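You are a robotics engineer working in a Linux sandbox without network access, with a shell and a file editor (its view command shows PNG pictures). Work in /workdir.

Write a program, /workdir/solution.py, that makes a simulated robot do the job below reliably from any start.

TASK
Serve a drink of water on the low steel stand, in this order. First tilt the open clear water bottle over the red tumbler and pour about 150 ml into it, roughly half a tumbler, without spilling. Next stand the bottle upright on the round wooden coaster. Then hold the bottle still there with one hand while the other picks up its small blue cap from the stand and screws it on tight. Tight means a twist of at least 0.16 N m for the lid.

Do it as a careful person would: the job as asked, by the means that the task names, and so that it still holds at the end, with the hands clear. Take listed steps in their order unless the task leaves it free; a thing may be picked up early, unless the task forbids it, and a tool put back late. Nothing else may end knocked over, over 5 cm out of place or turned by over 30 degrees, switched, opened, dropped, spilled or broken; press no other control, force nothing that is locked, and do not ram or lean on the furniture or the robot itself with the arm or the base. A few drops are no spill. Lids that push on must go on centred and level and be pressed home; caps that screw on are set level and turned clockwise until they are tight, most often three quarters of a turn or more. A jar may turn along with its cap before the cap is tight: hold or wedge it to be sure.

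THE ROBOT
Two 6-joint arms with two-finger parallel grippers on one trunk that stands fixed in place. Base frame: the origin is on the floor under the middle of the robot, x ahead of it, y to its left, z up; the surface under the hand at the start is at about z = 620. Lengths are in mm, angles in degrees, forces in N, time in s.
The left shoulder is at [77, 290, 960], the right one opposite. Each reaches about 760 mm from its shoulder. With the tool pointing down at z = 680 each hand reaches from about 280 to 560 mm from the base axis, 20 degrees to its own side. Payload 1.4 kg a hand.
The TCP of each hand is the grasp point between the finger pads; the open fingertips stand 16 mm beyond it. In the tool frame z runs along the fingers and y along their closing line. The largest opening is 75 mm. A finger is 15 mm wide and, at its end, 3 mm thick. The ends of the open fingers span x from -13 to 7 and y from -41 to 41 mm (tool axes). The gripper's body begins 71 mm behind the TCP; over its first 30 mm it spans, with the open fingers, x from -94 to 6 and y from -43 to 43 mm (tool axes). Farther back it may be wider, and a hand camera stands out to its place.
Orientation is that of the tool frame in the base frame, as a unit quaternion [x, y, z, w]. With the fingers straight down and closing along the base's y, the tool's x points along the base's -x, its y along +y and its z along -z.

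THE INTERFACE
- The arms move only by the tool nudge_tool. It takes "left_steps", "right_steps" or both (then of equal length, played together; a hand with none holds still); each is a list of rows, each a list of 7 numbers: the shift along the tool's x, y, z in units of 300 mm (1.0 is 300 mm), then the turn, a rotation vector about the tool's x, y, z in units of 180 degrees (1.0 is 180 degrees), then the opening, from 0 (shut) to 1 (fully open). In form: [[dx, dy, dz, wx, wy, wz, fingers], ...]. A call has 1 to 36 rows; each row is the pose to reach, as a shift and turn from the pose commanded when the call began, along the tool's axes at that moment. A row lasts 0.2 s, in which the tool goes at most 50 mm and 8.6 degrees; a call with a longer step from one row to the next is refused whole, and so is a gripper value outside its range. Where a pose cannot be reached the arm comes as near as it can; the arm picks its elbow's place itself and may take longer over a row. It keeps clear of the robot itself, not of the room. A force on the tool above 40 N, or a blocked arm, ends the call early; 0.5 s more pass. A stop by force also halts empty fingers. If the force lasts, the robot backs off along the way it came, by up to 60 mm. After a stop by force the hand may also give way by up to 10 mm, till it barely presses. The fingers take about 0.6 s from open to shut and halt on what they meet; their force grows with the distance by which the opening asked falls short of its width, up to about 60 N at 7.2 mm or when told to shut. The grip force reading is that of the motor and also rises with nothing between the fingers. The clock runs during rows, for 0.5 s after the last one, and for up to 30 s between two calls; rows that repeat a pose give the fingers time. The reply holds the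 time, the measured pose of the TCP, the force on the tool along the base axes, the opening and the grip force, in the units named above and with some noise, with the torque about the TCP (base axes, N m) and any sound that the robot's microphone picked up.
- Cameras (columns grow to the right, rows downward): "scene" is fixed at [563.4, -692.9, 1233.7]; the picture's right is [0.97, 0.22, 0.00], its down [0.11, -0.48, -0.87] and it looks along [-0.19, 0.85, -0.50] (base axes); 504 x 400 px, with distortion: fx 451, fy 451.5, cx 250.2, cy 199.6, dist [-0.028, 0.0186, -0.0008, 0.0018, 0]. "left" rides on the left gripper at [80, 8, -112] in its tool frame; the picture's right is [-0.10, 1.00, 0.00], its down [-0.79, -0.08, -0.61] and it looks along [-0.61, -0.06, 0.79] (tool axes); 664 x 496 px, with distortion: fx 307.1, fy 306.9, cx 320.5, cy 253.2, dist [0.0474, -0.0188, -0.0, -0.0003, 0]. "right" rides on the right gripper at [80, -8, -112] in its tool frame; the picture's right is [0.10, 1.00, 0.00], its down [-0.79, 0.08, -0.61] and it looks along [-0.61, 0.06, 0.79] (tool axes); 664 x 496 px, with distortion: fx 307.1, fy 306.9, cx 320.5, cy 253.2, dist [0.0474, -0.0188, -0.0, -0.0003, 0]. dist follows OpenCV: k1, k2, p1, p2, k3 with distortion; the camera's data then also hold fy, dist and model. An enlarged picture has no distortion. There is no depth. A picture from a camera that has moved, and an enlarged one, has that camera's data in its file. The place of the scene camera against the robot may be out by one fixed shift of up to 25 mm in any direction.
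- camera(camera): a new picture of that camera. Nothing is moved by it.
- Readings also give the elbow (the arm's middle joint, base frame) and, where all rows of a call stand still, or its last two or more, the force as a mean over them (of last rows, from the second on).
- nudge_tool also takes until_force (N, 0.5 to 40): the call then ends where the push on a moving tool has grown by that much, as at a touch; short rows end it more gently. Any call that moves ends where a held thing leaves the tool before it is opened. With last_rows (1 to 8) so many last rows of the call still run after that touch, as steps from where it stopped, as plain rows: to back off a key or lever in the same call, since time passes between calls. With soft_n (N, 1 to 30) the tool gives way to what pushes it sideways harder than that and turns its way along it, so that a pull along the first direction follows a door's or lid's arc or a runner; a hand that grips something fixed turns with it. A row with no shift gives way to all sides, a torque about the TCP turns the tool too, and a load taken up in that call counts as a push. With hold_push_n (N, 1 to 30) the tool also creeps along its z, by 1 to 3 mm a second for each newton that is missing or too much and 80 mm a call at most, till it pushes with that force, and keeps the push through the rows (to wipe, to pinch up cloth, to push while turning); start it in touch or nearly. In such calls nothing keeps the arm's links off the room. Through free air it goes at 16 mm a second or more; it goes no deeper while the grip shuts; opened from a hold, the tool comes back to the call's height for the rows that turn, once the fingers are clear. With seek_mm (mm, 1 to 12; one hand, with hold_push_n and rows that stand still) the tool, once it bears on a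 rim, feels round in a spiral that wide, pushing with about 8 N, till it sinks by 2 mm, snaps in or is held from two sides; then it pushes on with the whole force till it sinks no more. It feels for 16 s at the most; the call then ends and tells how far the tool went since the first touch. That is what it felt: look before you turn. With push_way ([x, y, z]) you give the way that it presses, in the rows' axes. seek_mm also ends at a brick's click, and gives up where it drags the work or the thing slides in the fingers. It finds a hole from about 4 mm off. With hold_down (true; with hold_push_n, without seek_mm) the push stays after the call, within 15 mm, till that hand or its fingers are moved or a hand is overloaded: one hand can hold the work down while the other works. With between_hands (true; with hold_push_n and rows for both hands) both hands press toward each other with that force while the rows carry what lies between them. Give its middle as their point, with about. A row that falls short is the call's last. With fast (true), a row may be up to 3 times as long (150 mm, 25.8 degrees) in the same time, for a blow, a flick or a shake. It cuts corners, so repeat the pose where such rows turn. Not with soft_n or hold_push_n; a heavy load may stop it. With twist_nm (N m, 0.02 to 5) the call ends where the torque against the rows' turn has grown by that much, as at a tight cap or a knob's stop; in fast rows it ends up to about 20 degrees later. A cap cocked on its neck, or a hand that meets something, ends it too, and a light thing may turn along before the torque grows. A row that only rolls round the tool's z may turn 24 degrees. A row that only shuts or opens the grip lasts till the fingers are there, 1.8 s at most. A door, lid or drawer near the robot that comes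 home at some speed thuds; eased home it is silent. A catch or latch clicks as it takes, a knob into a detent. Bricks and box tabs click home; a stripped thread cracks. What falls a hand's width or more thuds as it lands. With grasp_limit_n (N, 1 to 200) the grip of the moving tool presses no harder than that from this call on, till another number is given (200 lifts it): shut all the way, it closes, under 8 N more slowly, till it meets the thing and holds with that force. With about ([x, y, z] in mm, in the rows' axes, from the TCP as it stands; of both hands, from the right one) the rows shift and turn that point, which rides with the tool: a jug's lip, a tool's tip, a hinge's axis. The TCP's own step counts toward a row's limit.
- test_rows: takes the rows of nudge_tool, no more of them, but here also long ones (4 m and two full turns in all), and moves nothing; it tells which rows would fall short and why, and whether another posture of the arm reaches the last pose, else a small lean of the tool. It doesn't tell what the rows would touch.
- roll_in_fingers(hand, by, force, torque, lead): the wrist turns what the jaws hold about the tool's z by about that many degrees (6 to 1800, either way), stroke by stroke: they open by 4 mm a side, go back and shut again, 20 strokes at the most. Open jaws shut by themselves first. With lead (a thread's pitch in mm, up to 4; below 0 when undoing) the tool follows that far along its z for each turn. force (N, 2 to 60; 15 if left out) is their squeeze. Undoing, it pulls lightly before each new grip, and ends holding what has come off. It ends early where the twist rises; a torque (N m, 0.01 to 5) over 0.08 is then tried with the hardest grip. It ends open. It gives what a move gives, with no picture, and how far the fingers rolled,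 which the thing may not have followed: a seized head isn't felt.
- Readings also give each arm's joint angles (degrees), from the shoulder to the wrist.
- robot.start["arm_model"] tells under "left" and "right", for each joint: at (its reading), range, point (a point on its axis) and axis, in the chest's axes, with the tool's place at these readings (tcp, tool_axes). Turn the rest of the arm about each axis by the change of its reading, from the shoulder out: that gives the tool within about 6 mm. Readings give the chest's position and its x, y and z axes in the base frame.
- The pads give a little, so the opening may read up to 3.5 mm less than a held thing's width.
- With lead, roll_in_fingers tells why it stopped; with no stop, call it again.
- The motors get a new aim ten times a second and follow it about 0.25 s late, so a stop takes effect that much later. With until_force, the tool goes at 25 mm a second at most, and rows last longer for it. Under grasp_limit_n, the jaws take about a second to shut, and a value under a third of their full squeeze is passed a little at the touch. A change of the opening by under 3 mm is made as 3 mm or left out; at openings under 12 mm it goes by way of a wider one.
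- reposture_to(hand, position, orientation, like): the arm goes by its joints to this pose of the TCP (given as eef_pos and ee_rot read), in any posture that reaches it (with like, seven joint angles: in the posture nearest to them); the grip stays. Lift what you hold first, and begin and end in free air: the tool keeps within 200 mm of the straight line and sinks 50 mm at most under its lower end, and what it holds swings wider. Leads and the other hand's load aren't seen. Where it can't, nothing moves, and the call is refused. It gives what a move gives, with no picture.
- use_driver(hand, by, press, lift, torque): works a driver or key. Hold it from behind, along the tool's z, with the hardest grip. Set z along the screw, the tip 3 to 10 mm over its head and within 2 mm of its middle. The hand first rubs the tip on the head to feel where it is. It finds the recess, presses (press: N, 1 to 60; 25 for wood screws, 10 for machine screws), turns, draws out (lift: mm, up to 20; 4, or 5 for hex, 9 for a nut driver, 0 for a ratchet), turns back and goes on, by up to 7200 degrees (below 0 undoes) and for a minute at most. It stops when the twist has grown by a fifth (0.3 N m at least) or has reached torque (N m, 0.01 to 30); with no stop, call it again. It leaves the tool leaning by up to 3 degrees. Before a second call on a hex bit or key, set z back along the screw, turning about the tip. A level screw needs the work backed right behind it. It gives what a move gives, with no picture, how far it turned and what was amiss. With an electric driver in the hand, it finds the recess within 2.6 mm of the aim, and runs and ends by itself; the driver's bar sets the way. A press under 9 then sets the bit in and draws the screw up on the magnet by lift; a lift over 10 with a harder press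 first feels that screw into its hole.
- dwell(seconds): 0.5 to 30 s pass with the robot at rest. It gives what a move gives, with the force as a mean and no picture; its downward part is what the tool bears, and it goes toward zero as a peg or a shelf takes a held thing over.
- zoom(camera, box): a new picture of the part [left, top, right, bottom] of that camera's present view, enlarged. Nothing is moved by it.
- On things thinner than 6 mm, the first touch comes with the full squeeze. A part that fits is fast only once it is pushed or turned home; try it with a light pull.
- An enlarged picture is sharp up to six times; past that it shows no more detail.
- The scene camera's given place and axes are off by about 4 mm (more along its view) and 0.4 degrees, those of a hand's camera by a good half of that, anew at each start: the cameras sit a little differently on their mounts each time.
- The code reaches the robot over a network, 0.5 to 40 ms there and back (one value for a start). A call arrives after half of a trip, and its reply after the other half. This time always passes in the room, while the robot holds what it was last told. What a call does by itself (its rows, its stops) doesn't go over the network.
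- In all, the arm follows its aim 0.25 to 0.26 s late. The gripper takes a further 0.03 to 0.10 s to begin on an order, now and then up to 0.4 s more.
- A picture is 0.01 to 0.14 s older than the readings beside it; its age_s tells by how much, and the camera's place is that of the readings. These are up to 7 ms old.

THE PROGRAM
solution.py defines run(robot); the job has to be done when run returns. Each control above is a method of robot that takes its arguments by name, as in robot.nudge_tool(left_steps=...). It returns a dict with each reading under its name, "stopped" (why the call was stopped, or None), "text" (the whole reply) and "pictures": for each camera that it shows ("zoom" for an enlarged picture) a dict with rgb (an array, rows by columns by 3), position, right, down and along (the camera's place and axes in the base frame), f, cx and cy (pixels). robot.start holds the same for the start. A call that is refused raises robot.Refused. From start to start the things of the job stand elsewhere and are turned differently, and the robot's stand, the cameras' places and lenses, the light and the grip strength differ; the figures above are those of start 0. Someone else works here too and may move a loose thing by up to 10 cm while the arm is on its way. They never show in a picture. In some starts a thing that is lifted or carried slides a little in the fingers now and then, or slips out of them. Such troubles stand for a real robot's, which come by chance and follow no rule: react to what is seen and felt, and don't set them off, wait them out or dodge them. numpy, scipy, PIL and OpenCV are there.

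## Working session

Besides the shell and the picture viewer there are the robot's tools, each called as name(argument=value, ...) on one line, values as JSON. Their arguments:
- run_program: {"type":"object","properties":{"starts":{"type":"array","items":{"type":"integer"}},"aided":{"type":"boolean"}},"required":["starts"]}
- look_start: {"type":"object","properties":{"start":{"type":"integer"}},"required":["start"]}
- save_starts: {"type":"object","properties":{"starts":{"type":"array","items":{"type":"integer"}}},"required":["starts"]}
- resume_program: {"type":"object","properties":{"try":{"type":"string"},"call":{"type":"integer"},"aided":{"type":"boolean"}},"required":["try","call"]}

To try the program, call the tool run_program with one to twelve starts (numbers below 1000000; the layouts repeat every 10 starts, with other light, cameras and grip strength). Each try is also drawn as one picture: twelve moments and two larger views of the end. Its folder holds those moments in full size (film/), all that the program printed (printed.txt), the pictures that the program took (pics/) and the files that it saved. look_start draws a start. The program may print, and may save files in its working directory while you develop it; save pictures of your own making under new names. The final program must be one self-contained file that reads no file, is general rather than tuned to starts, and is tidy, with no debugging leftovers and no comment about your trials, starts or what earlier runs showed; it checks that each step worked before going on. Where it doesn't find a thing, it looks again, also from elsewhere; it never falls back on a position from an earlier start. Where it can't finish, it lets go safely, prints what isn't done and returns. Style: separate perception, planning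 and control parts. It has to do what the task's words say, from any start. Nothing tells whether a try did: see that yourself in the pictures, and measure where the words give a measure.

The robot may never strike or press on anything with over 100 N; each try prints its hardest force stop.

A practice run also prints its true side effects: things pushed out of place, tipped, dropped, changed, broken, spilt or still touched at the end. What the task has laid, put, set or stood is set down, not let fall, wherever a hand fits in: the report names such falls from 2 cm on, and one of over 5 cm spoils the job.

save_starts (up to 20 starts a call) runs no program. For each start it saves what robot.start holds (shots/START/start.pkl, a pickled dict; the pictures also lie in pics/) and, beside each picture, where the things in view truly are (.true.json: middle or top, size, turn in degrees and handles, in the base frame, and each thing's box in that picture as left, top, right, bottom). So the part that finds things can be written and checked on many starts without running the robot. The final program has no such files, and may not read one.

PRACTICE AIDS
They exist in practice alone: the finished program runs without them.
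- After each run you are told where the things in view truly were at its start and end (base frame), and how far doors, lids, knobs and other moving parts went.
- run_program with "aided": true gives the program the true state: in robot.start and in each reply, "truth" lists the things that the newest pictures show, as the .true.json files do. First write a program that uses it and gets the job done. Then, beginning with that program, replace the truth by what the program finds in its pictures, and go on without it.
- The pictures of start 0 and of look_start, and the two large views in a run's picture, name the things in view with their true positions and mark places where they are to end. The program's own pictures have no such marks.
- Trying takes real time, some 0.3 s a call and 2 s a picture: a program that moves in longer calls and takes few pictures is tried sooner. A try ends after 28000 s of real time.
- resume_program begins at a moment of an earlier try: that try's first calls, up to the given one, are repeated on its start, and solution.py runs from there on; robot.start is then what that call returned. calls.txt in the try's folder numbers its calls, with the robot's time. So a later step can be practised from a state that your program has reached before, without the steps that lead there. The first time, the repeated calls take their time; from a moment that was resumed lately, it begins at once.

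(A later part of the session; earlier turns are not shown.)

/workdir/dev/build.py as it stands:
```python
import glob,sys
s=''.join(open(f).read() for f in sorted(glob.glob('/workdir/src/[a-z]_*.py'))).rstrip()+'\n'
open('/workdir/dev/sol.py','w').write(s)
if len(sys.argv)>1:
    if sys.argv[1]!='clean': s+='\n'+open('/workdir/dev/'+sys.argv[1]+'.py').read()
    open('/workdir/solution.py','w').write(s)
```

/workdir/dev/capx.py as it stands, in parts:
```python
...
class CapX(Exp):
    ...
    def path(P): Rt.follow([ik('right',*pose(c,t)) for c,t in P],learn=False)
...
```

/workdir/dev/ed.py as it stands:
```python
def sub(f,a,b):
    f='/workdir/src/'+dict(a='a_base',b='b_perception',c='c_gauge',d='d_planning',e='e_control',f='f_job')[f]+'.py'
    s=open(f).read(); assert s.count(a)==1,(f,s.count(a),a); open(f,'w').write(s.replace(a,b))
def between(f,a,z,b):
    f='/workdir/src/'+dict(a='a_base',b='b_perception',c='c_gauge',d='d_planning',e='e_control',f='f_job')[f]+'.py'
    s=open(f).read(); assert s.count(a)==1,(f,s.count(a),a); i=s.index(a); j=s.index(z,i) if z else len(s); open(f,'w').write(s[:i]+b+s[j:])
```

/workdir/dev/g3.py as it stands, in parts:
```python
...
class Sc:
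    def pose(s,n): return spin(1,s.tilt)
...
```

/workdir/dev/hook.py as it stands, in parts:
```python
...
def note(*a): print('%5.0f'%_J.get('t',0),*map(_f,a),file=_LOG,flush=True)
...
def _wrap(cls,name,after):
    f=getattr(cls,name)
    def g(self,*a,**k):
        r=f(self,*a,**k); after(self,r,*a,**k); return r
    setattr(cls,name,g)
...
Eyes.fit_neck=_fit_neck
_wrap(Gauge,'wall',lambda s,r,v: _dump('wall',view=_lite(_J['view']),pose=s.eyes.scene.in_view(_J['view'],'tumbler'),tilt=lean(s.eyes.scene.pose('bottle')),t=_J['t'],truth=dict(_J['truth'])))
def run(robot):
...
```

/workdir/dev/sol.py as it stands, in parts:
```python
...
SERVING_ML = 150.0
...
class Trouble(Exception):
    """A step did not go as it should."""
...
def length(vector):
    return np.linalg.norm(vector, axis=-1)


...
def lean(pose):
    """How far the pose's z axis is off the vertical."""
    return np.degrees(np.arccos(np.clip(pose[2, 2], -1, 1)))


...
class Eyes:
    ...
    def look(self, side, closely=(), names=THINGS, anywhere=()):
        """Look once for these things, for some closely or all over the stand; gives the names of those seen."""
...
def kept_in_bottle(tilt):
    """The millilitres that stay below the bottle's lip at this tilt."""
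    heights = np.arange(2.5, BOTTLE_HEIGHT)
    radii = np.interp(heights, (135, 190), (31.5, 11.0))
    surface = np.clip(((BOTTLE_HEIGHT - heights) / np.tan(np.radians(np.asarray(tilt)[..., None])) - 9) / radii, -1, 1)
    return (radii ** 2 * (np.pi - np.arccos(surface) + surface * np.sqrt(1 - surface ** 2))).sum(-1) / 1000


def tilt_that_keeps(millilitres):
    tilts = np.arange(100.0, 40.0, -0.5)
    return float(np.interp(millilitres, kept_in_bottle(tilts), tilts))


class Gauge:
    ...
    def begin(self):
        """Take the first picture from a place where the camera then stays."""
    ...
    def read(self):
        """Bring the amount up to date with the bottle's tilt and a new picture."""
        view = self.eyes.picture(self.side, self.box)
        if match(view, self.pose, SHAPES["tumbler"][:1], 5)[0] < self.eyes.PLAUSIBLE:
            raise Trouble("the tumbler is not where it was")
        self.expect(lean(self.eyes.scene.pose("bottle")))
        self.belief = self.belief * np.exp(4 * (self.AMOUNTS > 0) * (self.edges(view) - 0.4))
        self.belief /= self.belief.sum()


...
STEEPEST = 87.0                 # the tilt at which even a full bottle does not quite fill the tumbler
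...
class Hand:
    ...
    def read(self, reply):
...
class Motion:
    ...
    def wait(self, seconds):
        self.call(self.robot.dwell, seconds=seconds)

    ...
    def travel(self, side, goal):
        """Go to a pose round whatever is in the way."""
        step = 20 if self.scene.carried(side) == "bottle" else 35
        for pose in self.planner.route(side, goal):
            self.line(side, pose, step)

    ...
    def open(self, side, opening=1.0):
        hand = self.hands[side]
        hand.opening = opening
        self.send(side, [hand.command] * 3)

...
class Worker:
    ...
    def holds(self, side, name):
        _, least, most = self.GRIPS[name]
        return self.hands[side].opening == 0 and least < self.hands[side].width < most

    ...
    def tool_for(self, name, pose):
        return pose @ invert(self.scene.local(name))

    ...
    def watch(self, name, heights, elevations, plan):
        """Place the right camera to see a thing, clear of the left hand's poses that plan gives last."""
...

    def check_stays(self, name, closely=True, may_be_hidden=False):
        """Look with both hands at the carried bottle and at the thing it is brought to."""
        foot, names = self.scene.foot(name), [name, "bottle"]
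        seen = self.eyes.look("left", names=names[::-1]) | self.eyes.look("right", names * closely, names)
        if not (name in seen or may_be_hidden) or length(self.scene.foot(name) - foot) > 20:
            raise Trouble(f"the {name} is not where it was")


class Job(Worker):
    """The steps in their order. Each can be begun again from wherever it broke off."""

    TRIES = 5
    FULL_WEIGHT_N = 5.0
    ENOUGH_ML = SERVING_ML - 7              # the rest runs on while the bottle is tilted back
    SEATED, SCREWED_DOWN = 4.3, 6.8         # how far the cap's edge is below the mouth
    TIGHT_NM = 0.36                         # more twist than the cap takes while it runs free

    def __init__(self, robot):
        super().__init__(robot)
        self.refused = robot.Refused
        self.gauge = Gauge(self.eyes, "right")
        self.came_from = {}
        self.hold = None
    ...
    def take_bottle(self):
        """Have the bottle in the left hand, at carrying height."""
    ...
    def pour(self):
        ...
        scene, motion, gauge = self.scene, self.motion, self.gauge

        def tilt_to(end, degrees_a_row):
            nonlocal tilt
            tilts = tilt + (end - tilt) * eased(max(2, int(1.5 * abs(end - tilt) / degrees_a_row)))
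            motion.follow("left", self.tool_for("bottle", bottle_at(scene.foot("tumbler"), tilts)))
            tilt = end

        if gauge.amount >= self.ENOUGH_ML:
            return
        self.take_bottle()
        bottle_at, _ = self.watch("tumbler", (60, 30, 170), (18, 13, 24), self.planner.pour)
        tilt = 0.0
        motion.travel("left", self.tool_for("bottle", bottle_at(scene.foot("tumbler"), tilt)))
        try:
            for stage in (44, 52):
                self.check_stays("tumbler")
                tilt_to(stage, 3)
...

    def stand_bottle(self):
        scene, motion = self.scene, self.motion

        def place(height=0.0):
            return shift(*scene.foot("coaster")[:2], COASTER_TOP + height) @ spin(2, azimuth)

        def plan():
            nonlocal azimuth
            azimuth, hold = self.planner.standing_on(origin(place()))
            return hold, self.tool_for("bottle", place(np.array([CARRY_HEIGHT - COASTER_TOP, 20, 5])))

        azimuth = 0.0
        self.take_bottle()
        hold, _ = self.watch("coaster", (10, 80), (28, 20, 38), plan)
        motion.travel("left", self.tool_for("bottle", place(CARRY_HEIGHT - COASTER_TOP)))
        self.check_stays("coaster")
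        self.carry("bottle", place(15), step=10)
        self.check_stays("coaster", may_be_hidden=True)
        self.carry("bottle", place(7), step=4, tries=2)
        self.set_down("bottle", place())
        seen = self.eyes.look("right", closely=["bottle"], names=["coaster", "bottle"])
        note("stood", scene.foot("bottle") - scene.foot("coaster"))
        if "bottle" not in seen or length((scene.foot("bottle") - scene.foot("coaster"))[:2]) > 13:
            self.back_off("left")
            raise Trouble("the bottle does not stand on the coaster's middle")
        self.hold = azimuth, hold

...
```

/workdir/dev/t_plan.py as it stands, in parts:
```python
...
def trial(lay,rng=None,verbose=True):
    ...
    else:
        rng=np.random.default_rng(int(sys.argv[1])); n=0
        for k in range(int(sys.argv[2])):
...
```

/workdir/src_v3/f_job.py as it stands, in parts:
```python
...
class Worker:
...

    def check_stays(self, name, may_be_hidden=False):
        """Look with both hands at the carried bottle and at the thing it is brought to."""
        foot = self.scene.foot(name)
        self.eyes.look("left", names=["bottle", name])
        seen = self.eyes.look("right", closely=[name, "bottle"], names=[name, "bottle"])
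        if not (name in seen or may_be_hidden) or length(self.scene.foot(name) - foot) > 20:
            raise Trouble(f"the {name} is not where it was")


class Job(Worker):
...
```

View /tmp/m1.png

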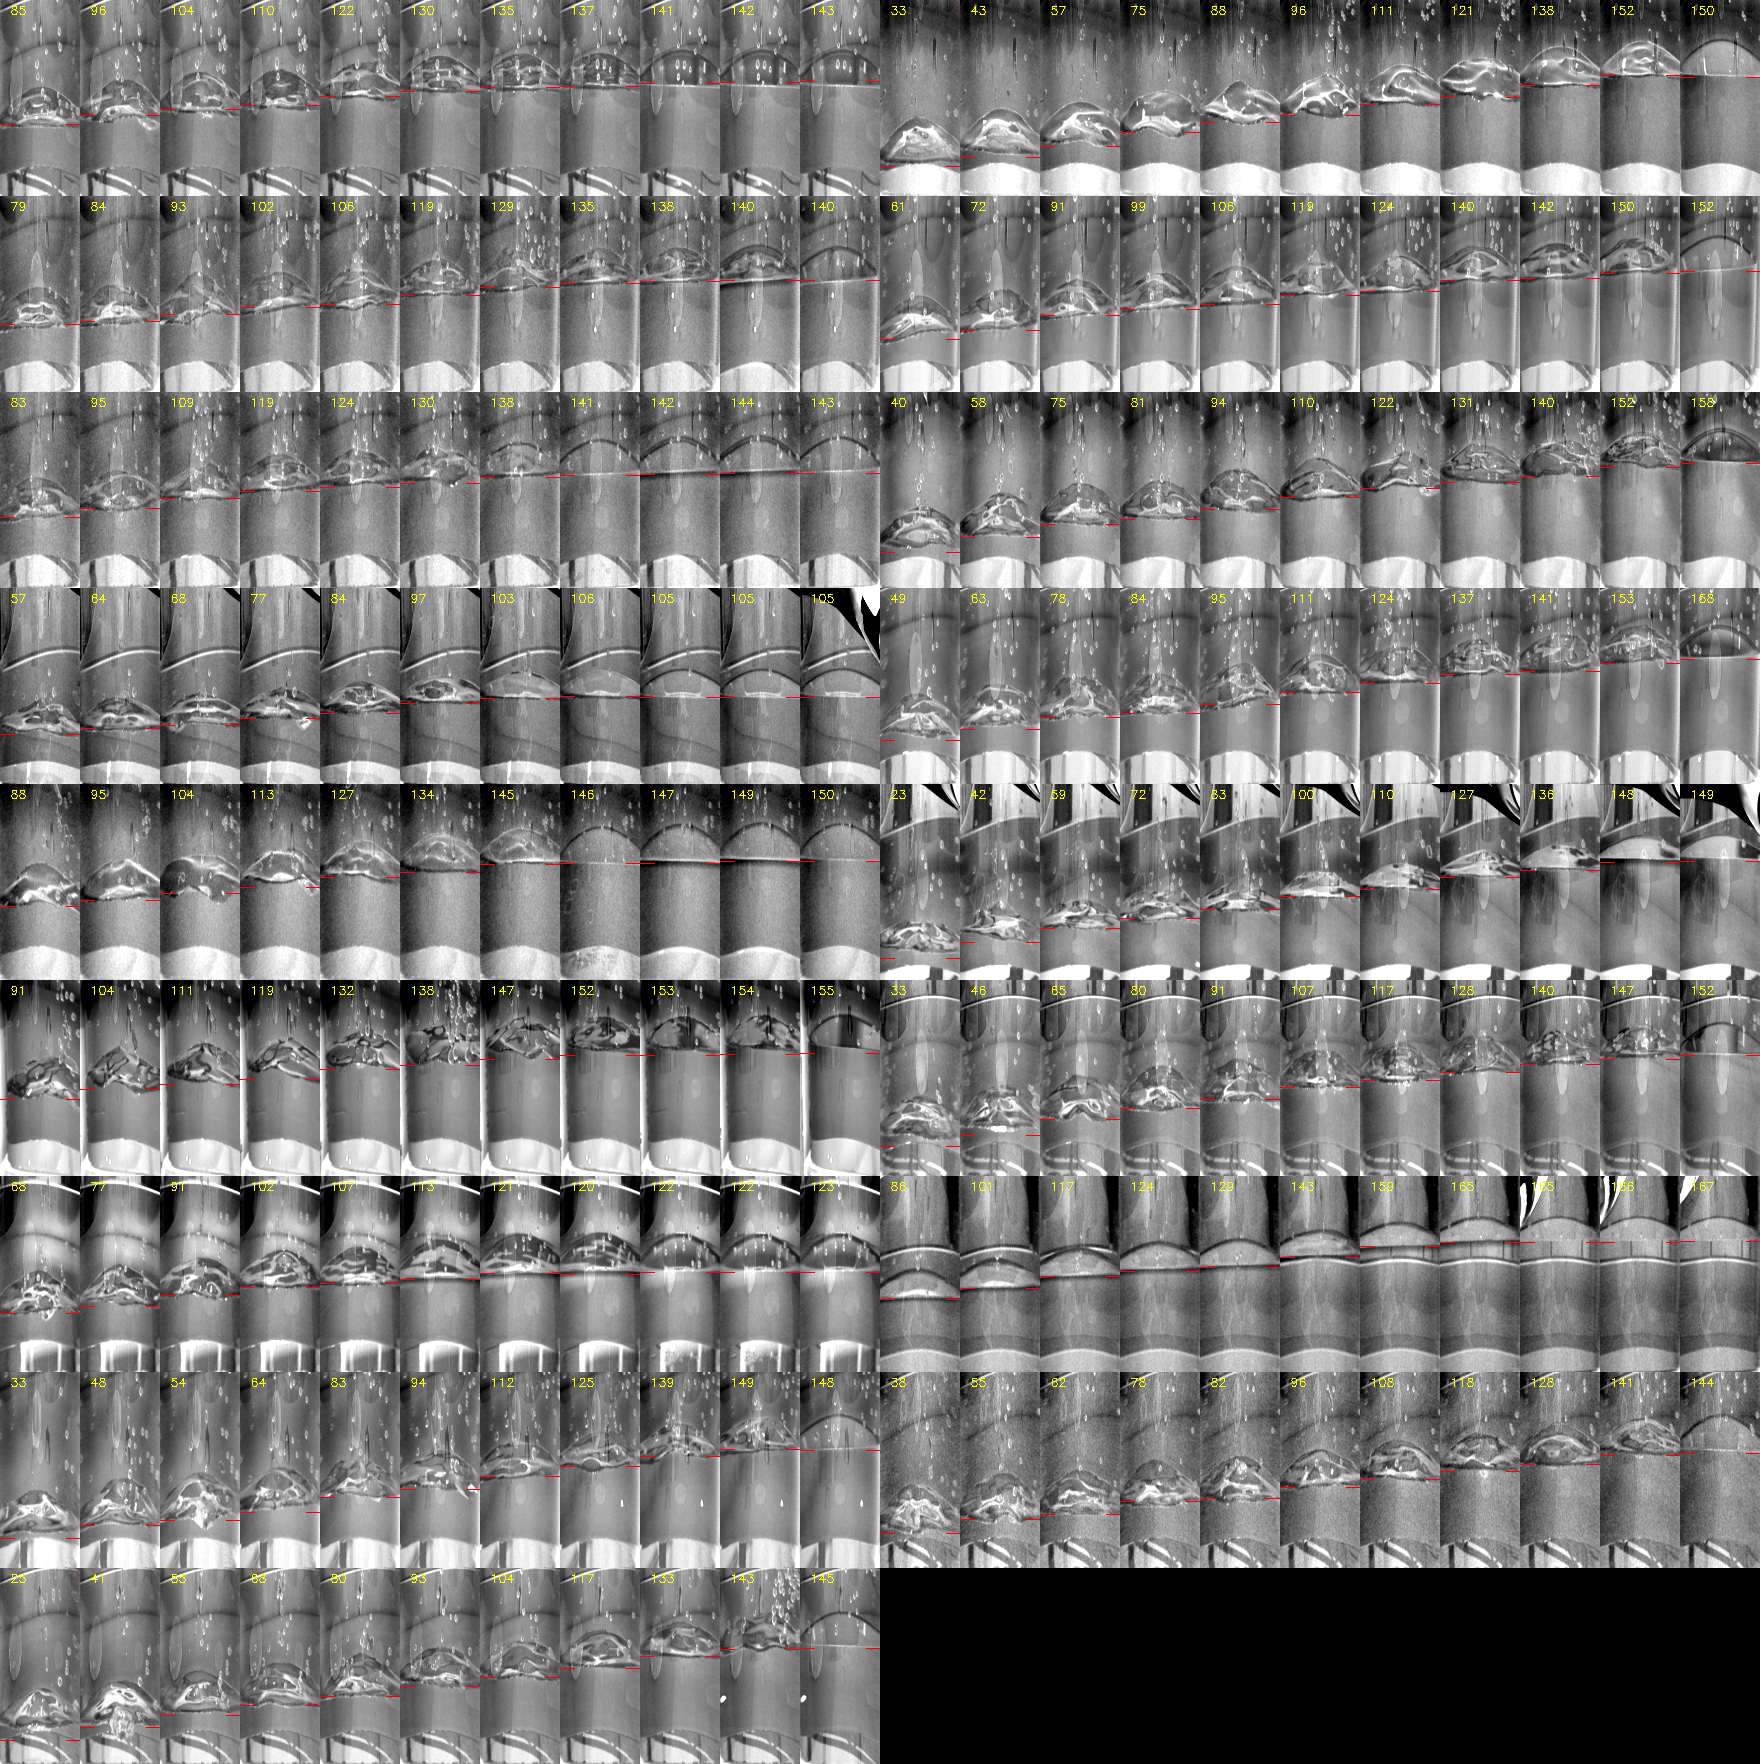

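```bash
cd /workdir; python3 - <<'E'
import sys; sys.path.insert(0,'dev')
from ed import *
between('f','        if gauge.amount >= self.ENOUGH_ML:\n            return','    def stand_bottle','''        if gauge.amount >= self.LEAST_ML:
            return
        self.take_bottle()
        bottle_at, _ = self.watch("tumbler", (60, 30, 170), (18, 13, 24), self.planner.pour)
        tilt = 0.0
        motion.travel("left", self.tool_for("bottle", bottle_at(scene.foot("tumbler"), tilt)))
        try:
            for stage in (44, 52):
                self.check_stays("tumbler")
                tilt_to(stage, 3)
            self.check_stays("tumbler")
            gauge.begin()
            while gauge.amount < SERVING_ML - 5 and tilt < STEEPEST:
                portion = np.clip(SERVING_ML + 5 - gauge.amount - gauge.to_come, 3, 12)
                tilt_to(tilt_that_keeps(kept_in_bottle(tilt) - portion), 0.6)
                motion.wait(1)
                self.eyes.look("left", names=["bottle"])
                gauge.read()
                note("pour", tilt, lean(scene.pose("bottle")), gauge.amount, gauge.to_come)
                self.hands["left"].lift = self.FULL_WEIGHT_N - gauge.amount / 100
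        finally:
            if self.holds("left", "bottle") and tilt > 44:
                tilt_to(44, 3)
        tilt_to(0, 3)
        if gauge.amount < self.LEAST_ML:
            raise Trouble(f"the bottle gives only {gauge.amount:.0f} ml")
        print(f"The tumbler holds about {gauge.amount:.0f} ml.")

''')
sub('f','''    ENOUGH_ML = SERVING_ML - 7              # the rest runs on while the bottle is tilted back
''','''    LEAST_ML = SERVING_ML - 15
''')
between('f','    def check_stays(','class Job','''    def check_stays(self, name, may_be_hidden=False):
        """Look with both hands at the carried bottle and at the thing it is brought to."""
        foot, names = self.scene.foot(name), [name, "bottle"]
        seen = self.eyes.look("left", names=names[::-1]) | self.eyes.look("right", closely=names, names=names)
        if not (name in seen or may_be_hidden) or length(self.scene.foot(name) - foot) > 20:
            raise Trouble(f"the {name} is not where it was")


''')
sub('c','[0] < self.eyes.PLAUSIBLE:','[0] < 0.4:')
s=open('dev/hook.py').read()
s=s.replace("_wrap(Gauge,'wall',","_wrap(Gauge,'unroll',")
open('dev/hook.py','w').write(s)
s=open('dev/t_plan.py').read()
s=s[:s.index("        rng=np.random.default_rng(int(sys.argv[1]))")]+'''        rng=np.random.default_rng(int(sys.argv[1])); n=0; w=float(sys.argv[3])
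        lo=np.array([(390,90),(430,40),(380,-115),(440,-220)],float); hi=np.array([(690,310),(750,220),(610,140),(690,0)],float)
        while n<int(sys.argv[2]):
            l=rng.uniform(lo-w,hi+w); l[:,0]=np.maximum(l[:,0],378)
            if min(length(l[j]-l[m]) for m in range(4) for j in range(m))<105 or length(l[1]-l[2])<125: continue
            out=trial(l,rng); n+=1
            if 'FAIL' in out: print(np.rint(l).astype(int).tolist(),out[-110:])
        print(n,'trials')
'''
open('dev/t_plan.py','w').write(s)
E
python3 dev/build.py; cd dev; (python3 t_plan.py 1 120 15 > /tmp/p1.txt & python3 t_plan.py 2 120 15 > /tmp/p2.txt; wait); cat /tmp/p1.txt /tmp/p2.txt
```

```text
[[558, 218], [461, 175], [510, -9], [682, -21]] ch  @80 <0:99> <2:22> | set tum21 @-98/12 | watch  @100 <0:48> <2:22> FAIL there is no room to pick up the cap
[[453, 196], [678, 67], [389, -91], [686, -38]]  | watch  @50 <0:99> <0:38> | set  @-90/12 | watch  @70 <0:57> <1:33> FAIL there is no room to pick up the cap
[[543, 273], [740, 59], [595, -81], [590, -234]] | grasp bot21 @38 <0:47> FAIL there is no room to pour
[[602, 316], [533, 222], [464, -126], [605, 0]]  | watch  @90 <0:86> <2:29> | set  @-90/12 | watch  @70 <0:57> <1:34> FAIL there is no room to pick up the cap
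[[625, 151], [758, 37], [394, 42], [554, -143]] | grasp bot21 @-38 <0:38> FAIL there is no room to pour
[[524, 195], [761, 75], [407, 89], [660, -224]] | grasp bot21 @-23 <0:40> FAIL there is no room to pour
[[690, 75], [538, 98], [575, -116], [494, -8]]  | watch  @60 <0:99> <2:30> | set  @-52/12 | watch  @70 <0:70> <1:30> FAIL there is no room to pick up the cap
[[616, 234], [724, 106], [586, 99], [563, -64]] 0:32> | set  @15/12 | watch  @70 <0:76> <1:38> | pick  @23/50 <0:49> FAIL there is no room to screw the cap on
[[611, 316], [494, 230], [621, 100], [625, -218]] 2:24> | set  @-75/16 | watch  @50 <0:70> <2:24> | pick  @7/50 <0:67> FAIL there is no room to screw the cap on
[[455, 75], [715, 209], [404, -57], [700, -41]]  | watch  @70 <0:66> <0:39> | set  @-82/12 | watch  @80 <0:57> <0:39> FAIL there is no room to pick up the cap
[[700, 195], [538, 45], [590, -95], [447, -90]]  | watch  @60 <0:99> <0:39> | set  @-15/12 | watch  @80 <0:49> <2:32> FAIL there is no room to pick up the cap
[[597, 317], [428, 233], [547, -76], [652, -26]]  | watch  @70 <0:60> <1:21> | set  @-90/12 | watch  @70 <0:61> <2:30> FAIL there is no room to pick up the cap
[[604, 296], [517, 170], [574, 23], [427, 3]] 2 | watch  @80 <0:99> <2:30> | set  @-8/12 | watch  @80 <0:97> <2:30> FAIL there is no room to pick up the cap
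[[423, 202], [697, 211], [597, 127], [488, -36]] :36> | set  @-30/12 | watch  @60 <0:49> <0:39> | pick  @53/50 <0:83> FAIL there is no room to screw the cap on
[[487, 143], [431, 52], [619, 148], [681, -39]]  | watch  @50 <0:42> <0:32> | set  @-30/12 | watch  @60 <1:30> <0:32> FAIL there is no room to pick up the cap
120 trials
[[415, 188], [713, 62], [573, 154], [435, -129]] 0:30> | set  @22/12 | watch  @80 <0:92> <0:39> | pick  @75/50 <0:68> FAIL there is no room to screw the cap on
[[693, 121], [500, 173], [621, -95], [538, -21]]  | watch  @90 <0:99> <2:30> | set  @-52/12 | watch  @70 <0:70> <2:30> FAIL there is no room to pick up the cap
[[608, 207], [446, 168], [614, 80], [704, -49]] set  @8/12 | watch  @60 <0:109> <2:18> | pick top3,jt1 @22/37 <0:39> FAIL there is no room to screw the cap on
[[657, 236], [468, 129], [599, 122], [538, -175]] | set tum17 @45/12 | watch  @60 <0:117> <2:27> | pick  @37/50 <0:83> FAIL there is no room to screw the cap on
[[617, 265], [416, 235], [625, -73], [524, -2]] | watch  @110 <0:28> <1:30> | set  @-22/12 | watch  @70 <0:28> <0:36> FAIL there is no room to pick up the cap
[[395, 175], [436, 28], [594, 145], [602, -59]] <2:22> | set  @8/16 | watch  @60 <0:33> <0:29> | pick  @23/50 <0:64> FAIL there is no room to screw the cap on
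[[611, 241], [518, 34], [484, -90], [676, 7]] tch  @50 <0:58> <0:32> | set tum14 @-75/12 | watch  @50 <0:57> <2:17> FAIL there is no room to pick up the cap
[[586, 267], [753, 58], [524, 56], [630, -77]] | grasp bot21 @0 <0:35> FAIL there is no room to pour
[[383, 112], [650, 139], [535, -100], [583, -6]]  | watch  @70 <0:91> <0:36> | set  @-98/12 | watch  @30 <0:70> <0:39> FAIL there is no room to pick up the cap
[[545, 174], [661, 100], [570, -70], [456, 9]]  | watch  @60 <0:99> <0:39> | set  @-52/12 | watch  @70 <0:70> <1:33> FAIL there is no room to pick up the cap
[[523, 240], [761, 121], [590, 134], [483, -191]] > <0:9> | set  @8/12 | watch  @60 <0:62> <0:9> | pick  @68/50 <0:83> FAIL there is no room to screw the cap on
[[657, 263], [433, 148], [591, -38], [693, -90]]  | watch  @70 <0:84> <2:26> | set  @-75/12 | watch  @50 <0:69> <2:30> FAIL there is no room to pick up the cap
[[570, 309], [726, 211], [623, 129], [598, -231]] 0:29> | set  @-75/12 | watch  @50 <0:53> <0:39> | pick  @7/50 <0:79> FAIL there is no room to screw the cap on
[[607, 259], [461, 97], [534, -122], [526, 11]]  | watch  @60 <0:45> <0:24> | set  @-45/12 | watch  @80 <0:45> <2:24> FAIL there is no room to pick up the cap
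120 trials
```

```bash
cd /workdir; wc -l src/*.py; cat src/a_base.py
```

```text
  194 src/a_base.py
  509 src/b_perception.py
   91 src/c_gauge.py
  252 src/d_planning.py
  154 src/e_control.py
  451 src/f_job.py
 1651 total
"""Serve a drink of water: pour into the tumbler, stand the bottle on the coaster, screw its cap on.

The left hand handles the bottle. The right hand watches it with its camera and then fits the cap.
Lengths are in mm, angles in degrees, forces in N, torques in N m; poses are 4 x 4 matrices.
"""
from collections import namedtuple
from contextlib import contextmanager, suppress
from copy import copy
from functools import partial, reduce
from itertools import product

import cv2
import numpy as np
from scipy.linalg import block_diag
from scipy.ndimage import gaussian_filter
from scipy.spatial import cKDTree
from scipy.spatial.transform import Rotation

TABLE = 620.0
COASTER_TOP = TABLE + 4.5
BOTTLE_HEIGHT = 213.0
MOUTH = 210.3       # the height on the bottle at which the cap rests before it slips over the neck
TUMBLER_HEIGHT = 114.5
SERVING_ML = 150.0
SIDES = ("left", "right")
THINGS = ("coaster", "tumbler", "bottle", "cap")


class Trouble(Exception):
    """A step did not go as it should."""


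# ======================================================================================
# Geometry (the functions broadcast over leading axes)
# ======================================================================================

def spin(axis, angle):
    """A turn about coordinate axis 0, 1 or 2."""
    angle = np.radians(angle)
    pose = np.tile(np.eye(4), np.shape(angle) + (1, 1))
    i, j = (axis + 1) % 3, (axis + 2) % 3
    pose[..., i, i] = pose[..., j, j] = np.cos(angle)
    pose[..., j, i] = np.sin(angle)
    pose[..., i, j] = -np.sin(angle)
    return pose


def shift(x=0.0, y=0.0, z=0.0):
    x, y, z = np.broadcast_arrays(x, y, z)
    pose = np.tile(np.eye(4), x.shape + (1, 1))
    pose[..., 0, 3], pose[..., 1, 3], pose[..., 2, 3] = x, y, z
    return pose


def frame(position, turn=(0.0, 0.0, 0.0)):
    """A pose from a position and a rotation vector."""
    pose = shift(*np.moveaxis(np.asarray(position, float), -1, 0))
    pose[..., :3, :3] = Rotation.from_rotvec(turn, degrees=True).as_matrix()
    return pose


def aimed(pitch):
    """The tool pointing along x and down by pitch, its fingers closing level, its camera below."""
    return spin(1, 90 + np.asarray(pitch))


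def origin(pose):
    return pose[..., :3, 3]


def invert(pose):
    return np.linalg.inv(pose)


def transform(pose, points):
    return np.asarray(points) @ np.swapaxes(pose[..., :3, :3], -1, -2) + pose[..., None, :3, 3]


def turn_between(start, end):
    """The rotation vector from one pose to another, in the first one's axes."""
    return Rotation.from_matrix(start[:3, :3].T @ end[:3, :3]).as_rotvec(degrees=True)


def close(one, other, millimetres, degrees):
    return length(origin(one) - origin(other)) < millimetres and length(turn_between(one, other)) < degrees


def blend(start, end, fractions):
    """Poses on the straight way from one pose to another."""
    fractions = np.asarray(fractions)[:, None]
    poses = np.tile(np.eye(4), (len(fractions), 1, 1))
    turns = Rotation.from_rotvec(fractions * turn_between(start, end), degrees=True)
    poses[:, :3, :3] = start[:3, :3] @ turns.as_matrix()
    poses[:, :3, 3] = origin(start) + fractions * (origin(end) - origin(start))
    return poses


def eased(count):
    """Fractions of a way that starts and ends gently."""
    u = np.arange(1, count + 1) / count
    return u * u * (3 - 2 * u)


def length(vector):
    return np.linalg.norm(vector, axis=-1)


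def unit(vector):
    return vector / (length(vector)[..., None] + 1e-12)


def bearing(vector):
    return np.degrees(np.arctan2(vector[..., 1], vector[..., 0]))


def lean(pose):
    """How far the pose's z axis is off the vertical."""
    return np.degrees(np.arccos(np.clip(pose[2, 2], -1, 1)))


def circle(radius, height, angles):
    a = np.radians(angles)
    return np.stack(np.broadcast_arrays(radius * np.cos(a), radius * np.sin(a), height), -1)


def grid(*axes):
    """Every combination of the given values, as one flat array for each axis."""
    return [values.ravel() for values in np.meshgrid(*axes, indexing="ij")]


class Arm:
    """Closed-form kinematics of one arm, for the six joints that move."""

    LIMITS = np.array([[-148, 173], [-88, 118], [24, 175], [-88, 88], [2, 178], [-118, 118]], float)
    SHOULDER_OUT, UPPER, FORE, FORE_UP, WRIST = 20.0, 264.0, 245.0, 60.0, 74.0
    TOOL = np.array([44.0, 0.0, 166.3])

    def __init__(self, side):
        self.sign = 1 if side == "left" else -1
        self.base = np.array([60.0, 300.0 * self.sign, 960.0])

    def links(self, joints):
        """Poses of the elbow, the wrist's first joint, the wrist's centre and the tool."""
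        q = np.moveaxis(np.asarray(joints, float), -1, 0)
        shoulder = shift(*self.base) @ spin(2, -self.sign * q[0]) @ shift(x=self.SHOULDER_OUT)
        elbow = shoulder @ spin(1, q[1]) @ shift(z=self.UPPER) @ spin(1, q[2] - 90)
        wrist = elbow @ shift(x=self.FORE, z=self.FORE_UP) @ spin(1, q[3])
        centre = wrist @ shift(x=self.WRIST) @ spin(2, self.sign * (q[4] - 90))
        tool = centre @ spin(0, -self.sign * q[5]) @ spin(1, 90) @ shift(*self.TOOL)
        return elbow, wrist, centre, tool

    def forward(self, joints):
        return self.links(joints)[-1]

    def inverse(self, pose):
        """Joint angles for a tool pose; out of reach, the elbow comes out beyond its limit."""
        reach = origin(pose) - pose[..., :3, :3] @ self.TOOL - self.base
        swing = bearing(reach)
        m = spin(2, -swing) @ pose @ spin(1, -90)
        yaw = np.arcsin(np.clip(m[..., 1, 0], -1, 1))
        pitch = np.arctan2(-m[..., 2, 0], m[..., 0, 0])
        roll = np.arctan2(-m[..., 1, 2], m[..., 1, 1])
        out = length(reach[..., :2]) - self.SHOULDER_OUT - self.WRIST * np.cos(pitch)
        up = reach[..., 2] + self.WRIST * np.sin(pitch)
        span, fore = np.hypot(out, up), np.hypot(self.FORE, self.FORE_UP)
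        bend = np.arccos(np.clip((self.UPPER ** 2 + span ** 2 - fore ** 2) / (2 * self.UPPER * span), -1, 1))
        upper = np.pi / 2 - np.arctan2(up, out) - bend
        forearm = np.arctan2(self.FORE_UP, self.FORE) - np.arctan2(
            up - self.UPPER * np.cos(upper), out - self.UPPER * np.sin(upper))
        return np.degrees(np.stack([
            -self.sign * np.radians(swing), upper, forearm - upper + np.pi / 2, pitch - forearm,
            self.sign * yaw + np.pi / 2, -self.sign * roll], -1))

    def within_limits(self, joints):
        return np.clip(joints, self.LIMITS[:, 0] + 1, self.LIMITS[:, 1] - 1)

    def margin(self, joints):
        """Degrees left to the nearest joint limit."""
        return np.minimum(joints - self.LIMITS[:, 0], self.LIMITS[:, 1] - joints).min(-1)

    def spare_reach(self, joints):
        """Millimetres left until the arm is stretched out."""
        fore = np.hypot(self.FORE, self.FORE_UP)
        bend = np.radians(joints[..., 2]) - np.arctan2(self.FORE_UP, self.FORE)
        return self.UPPER + fore - np.hypot(self.UPPER + fore * np.cos(bend), fore * np.sin(bend))

    def jacobian(self, joints):
        """The tool's shift (3 rows) and turn (3 rows) in base axes for a degree of each joint."""
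        poses = self.forward(joints + 0.01 * np.vstack([np.zeros(6), np.eye(6)]))
        skew = poses[1:, :3, :3] @ poses[0, :3, :3].T
        turns = np.degrees([skew[:, 2, 1], skew[:, 0, 2], skew[:, 1, 0]])
        return np.vstack([(origin(poses[1:]) - origin(poses[0])).T, turns]) / 0.01
```

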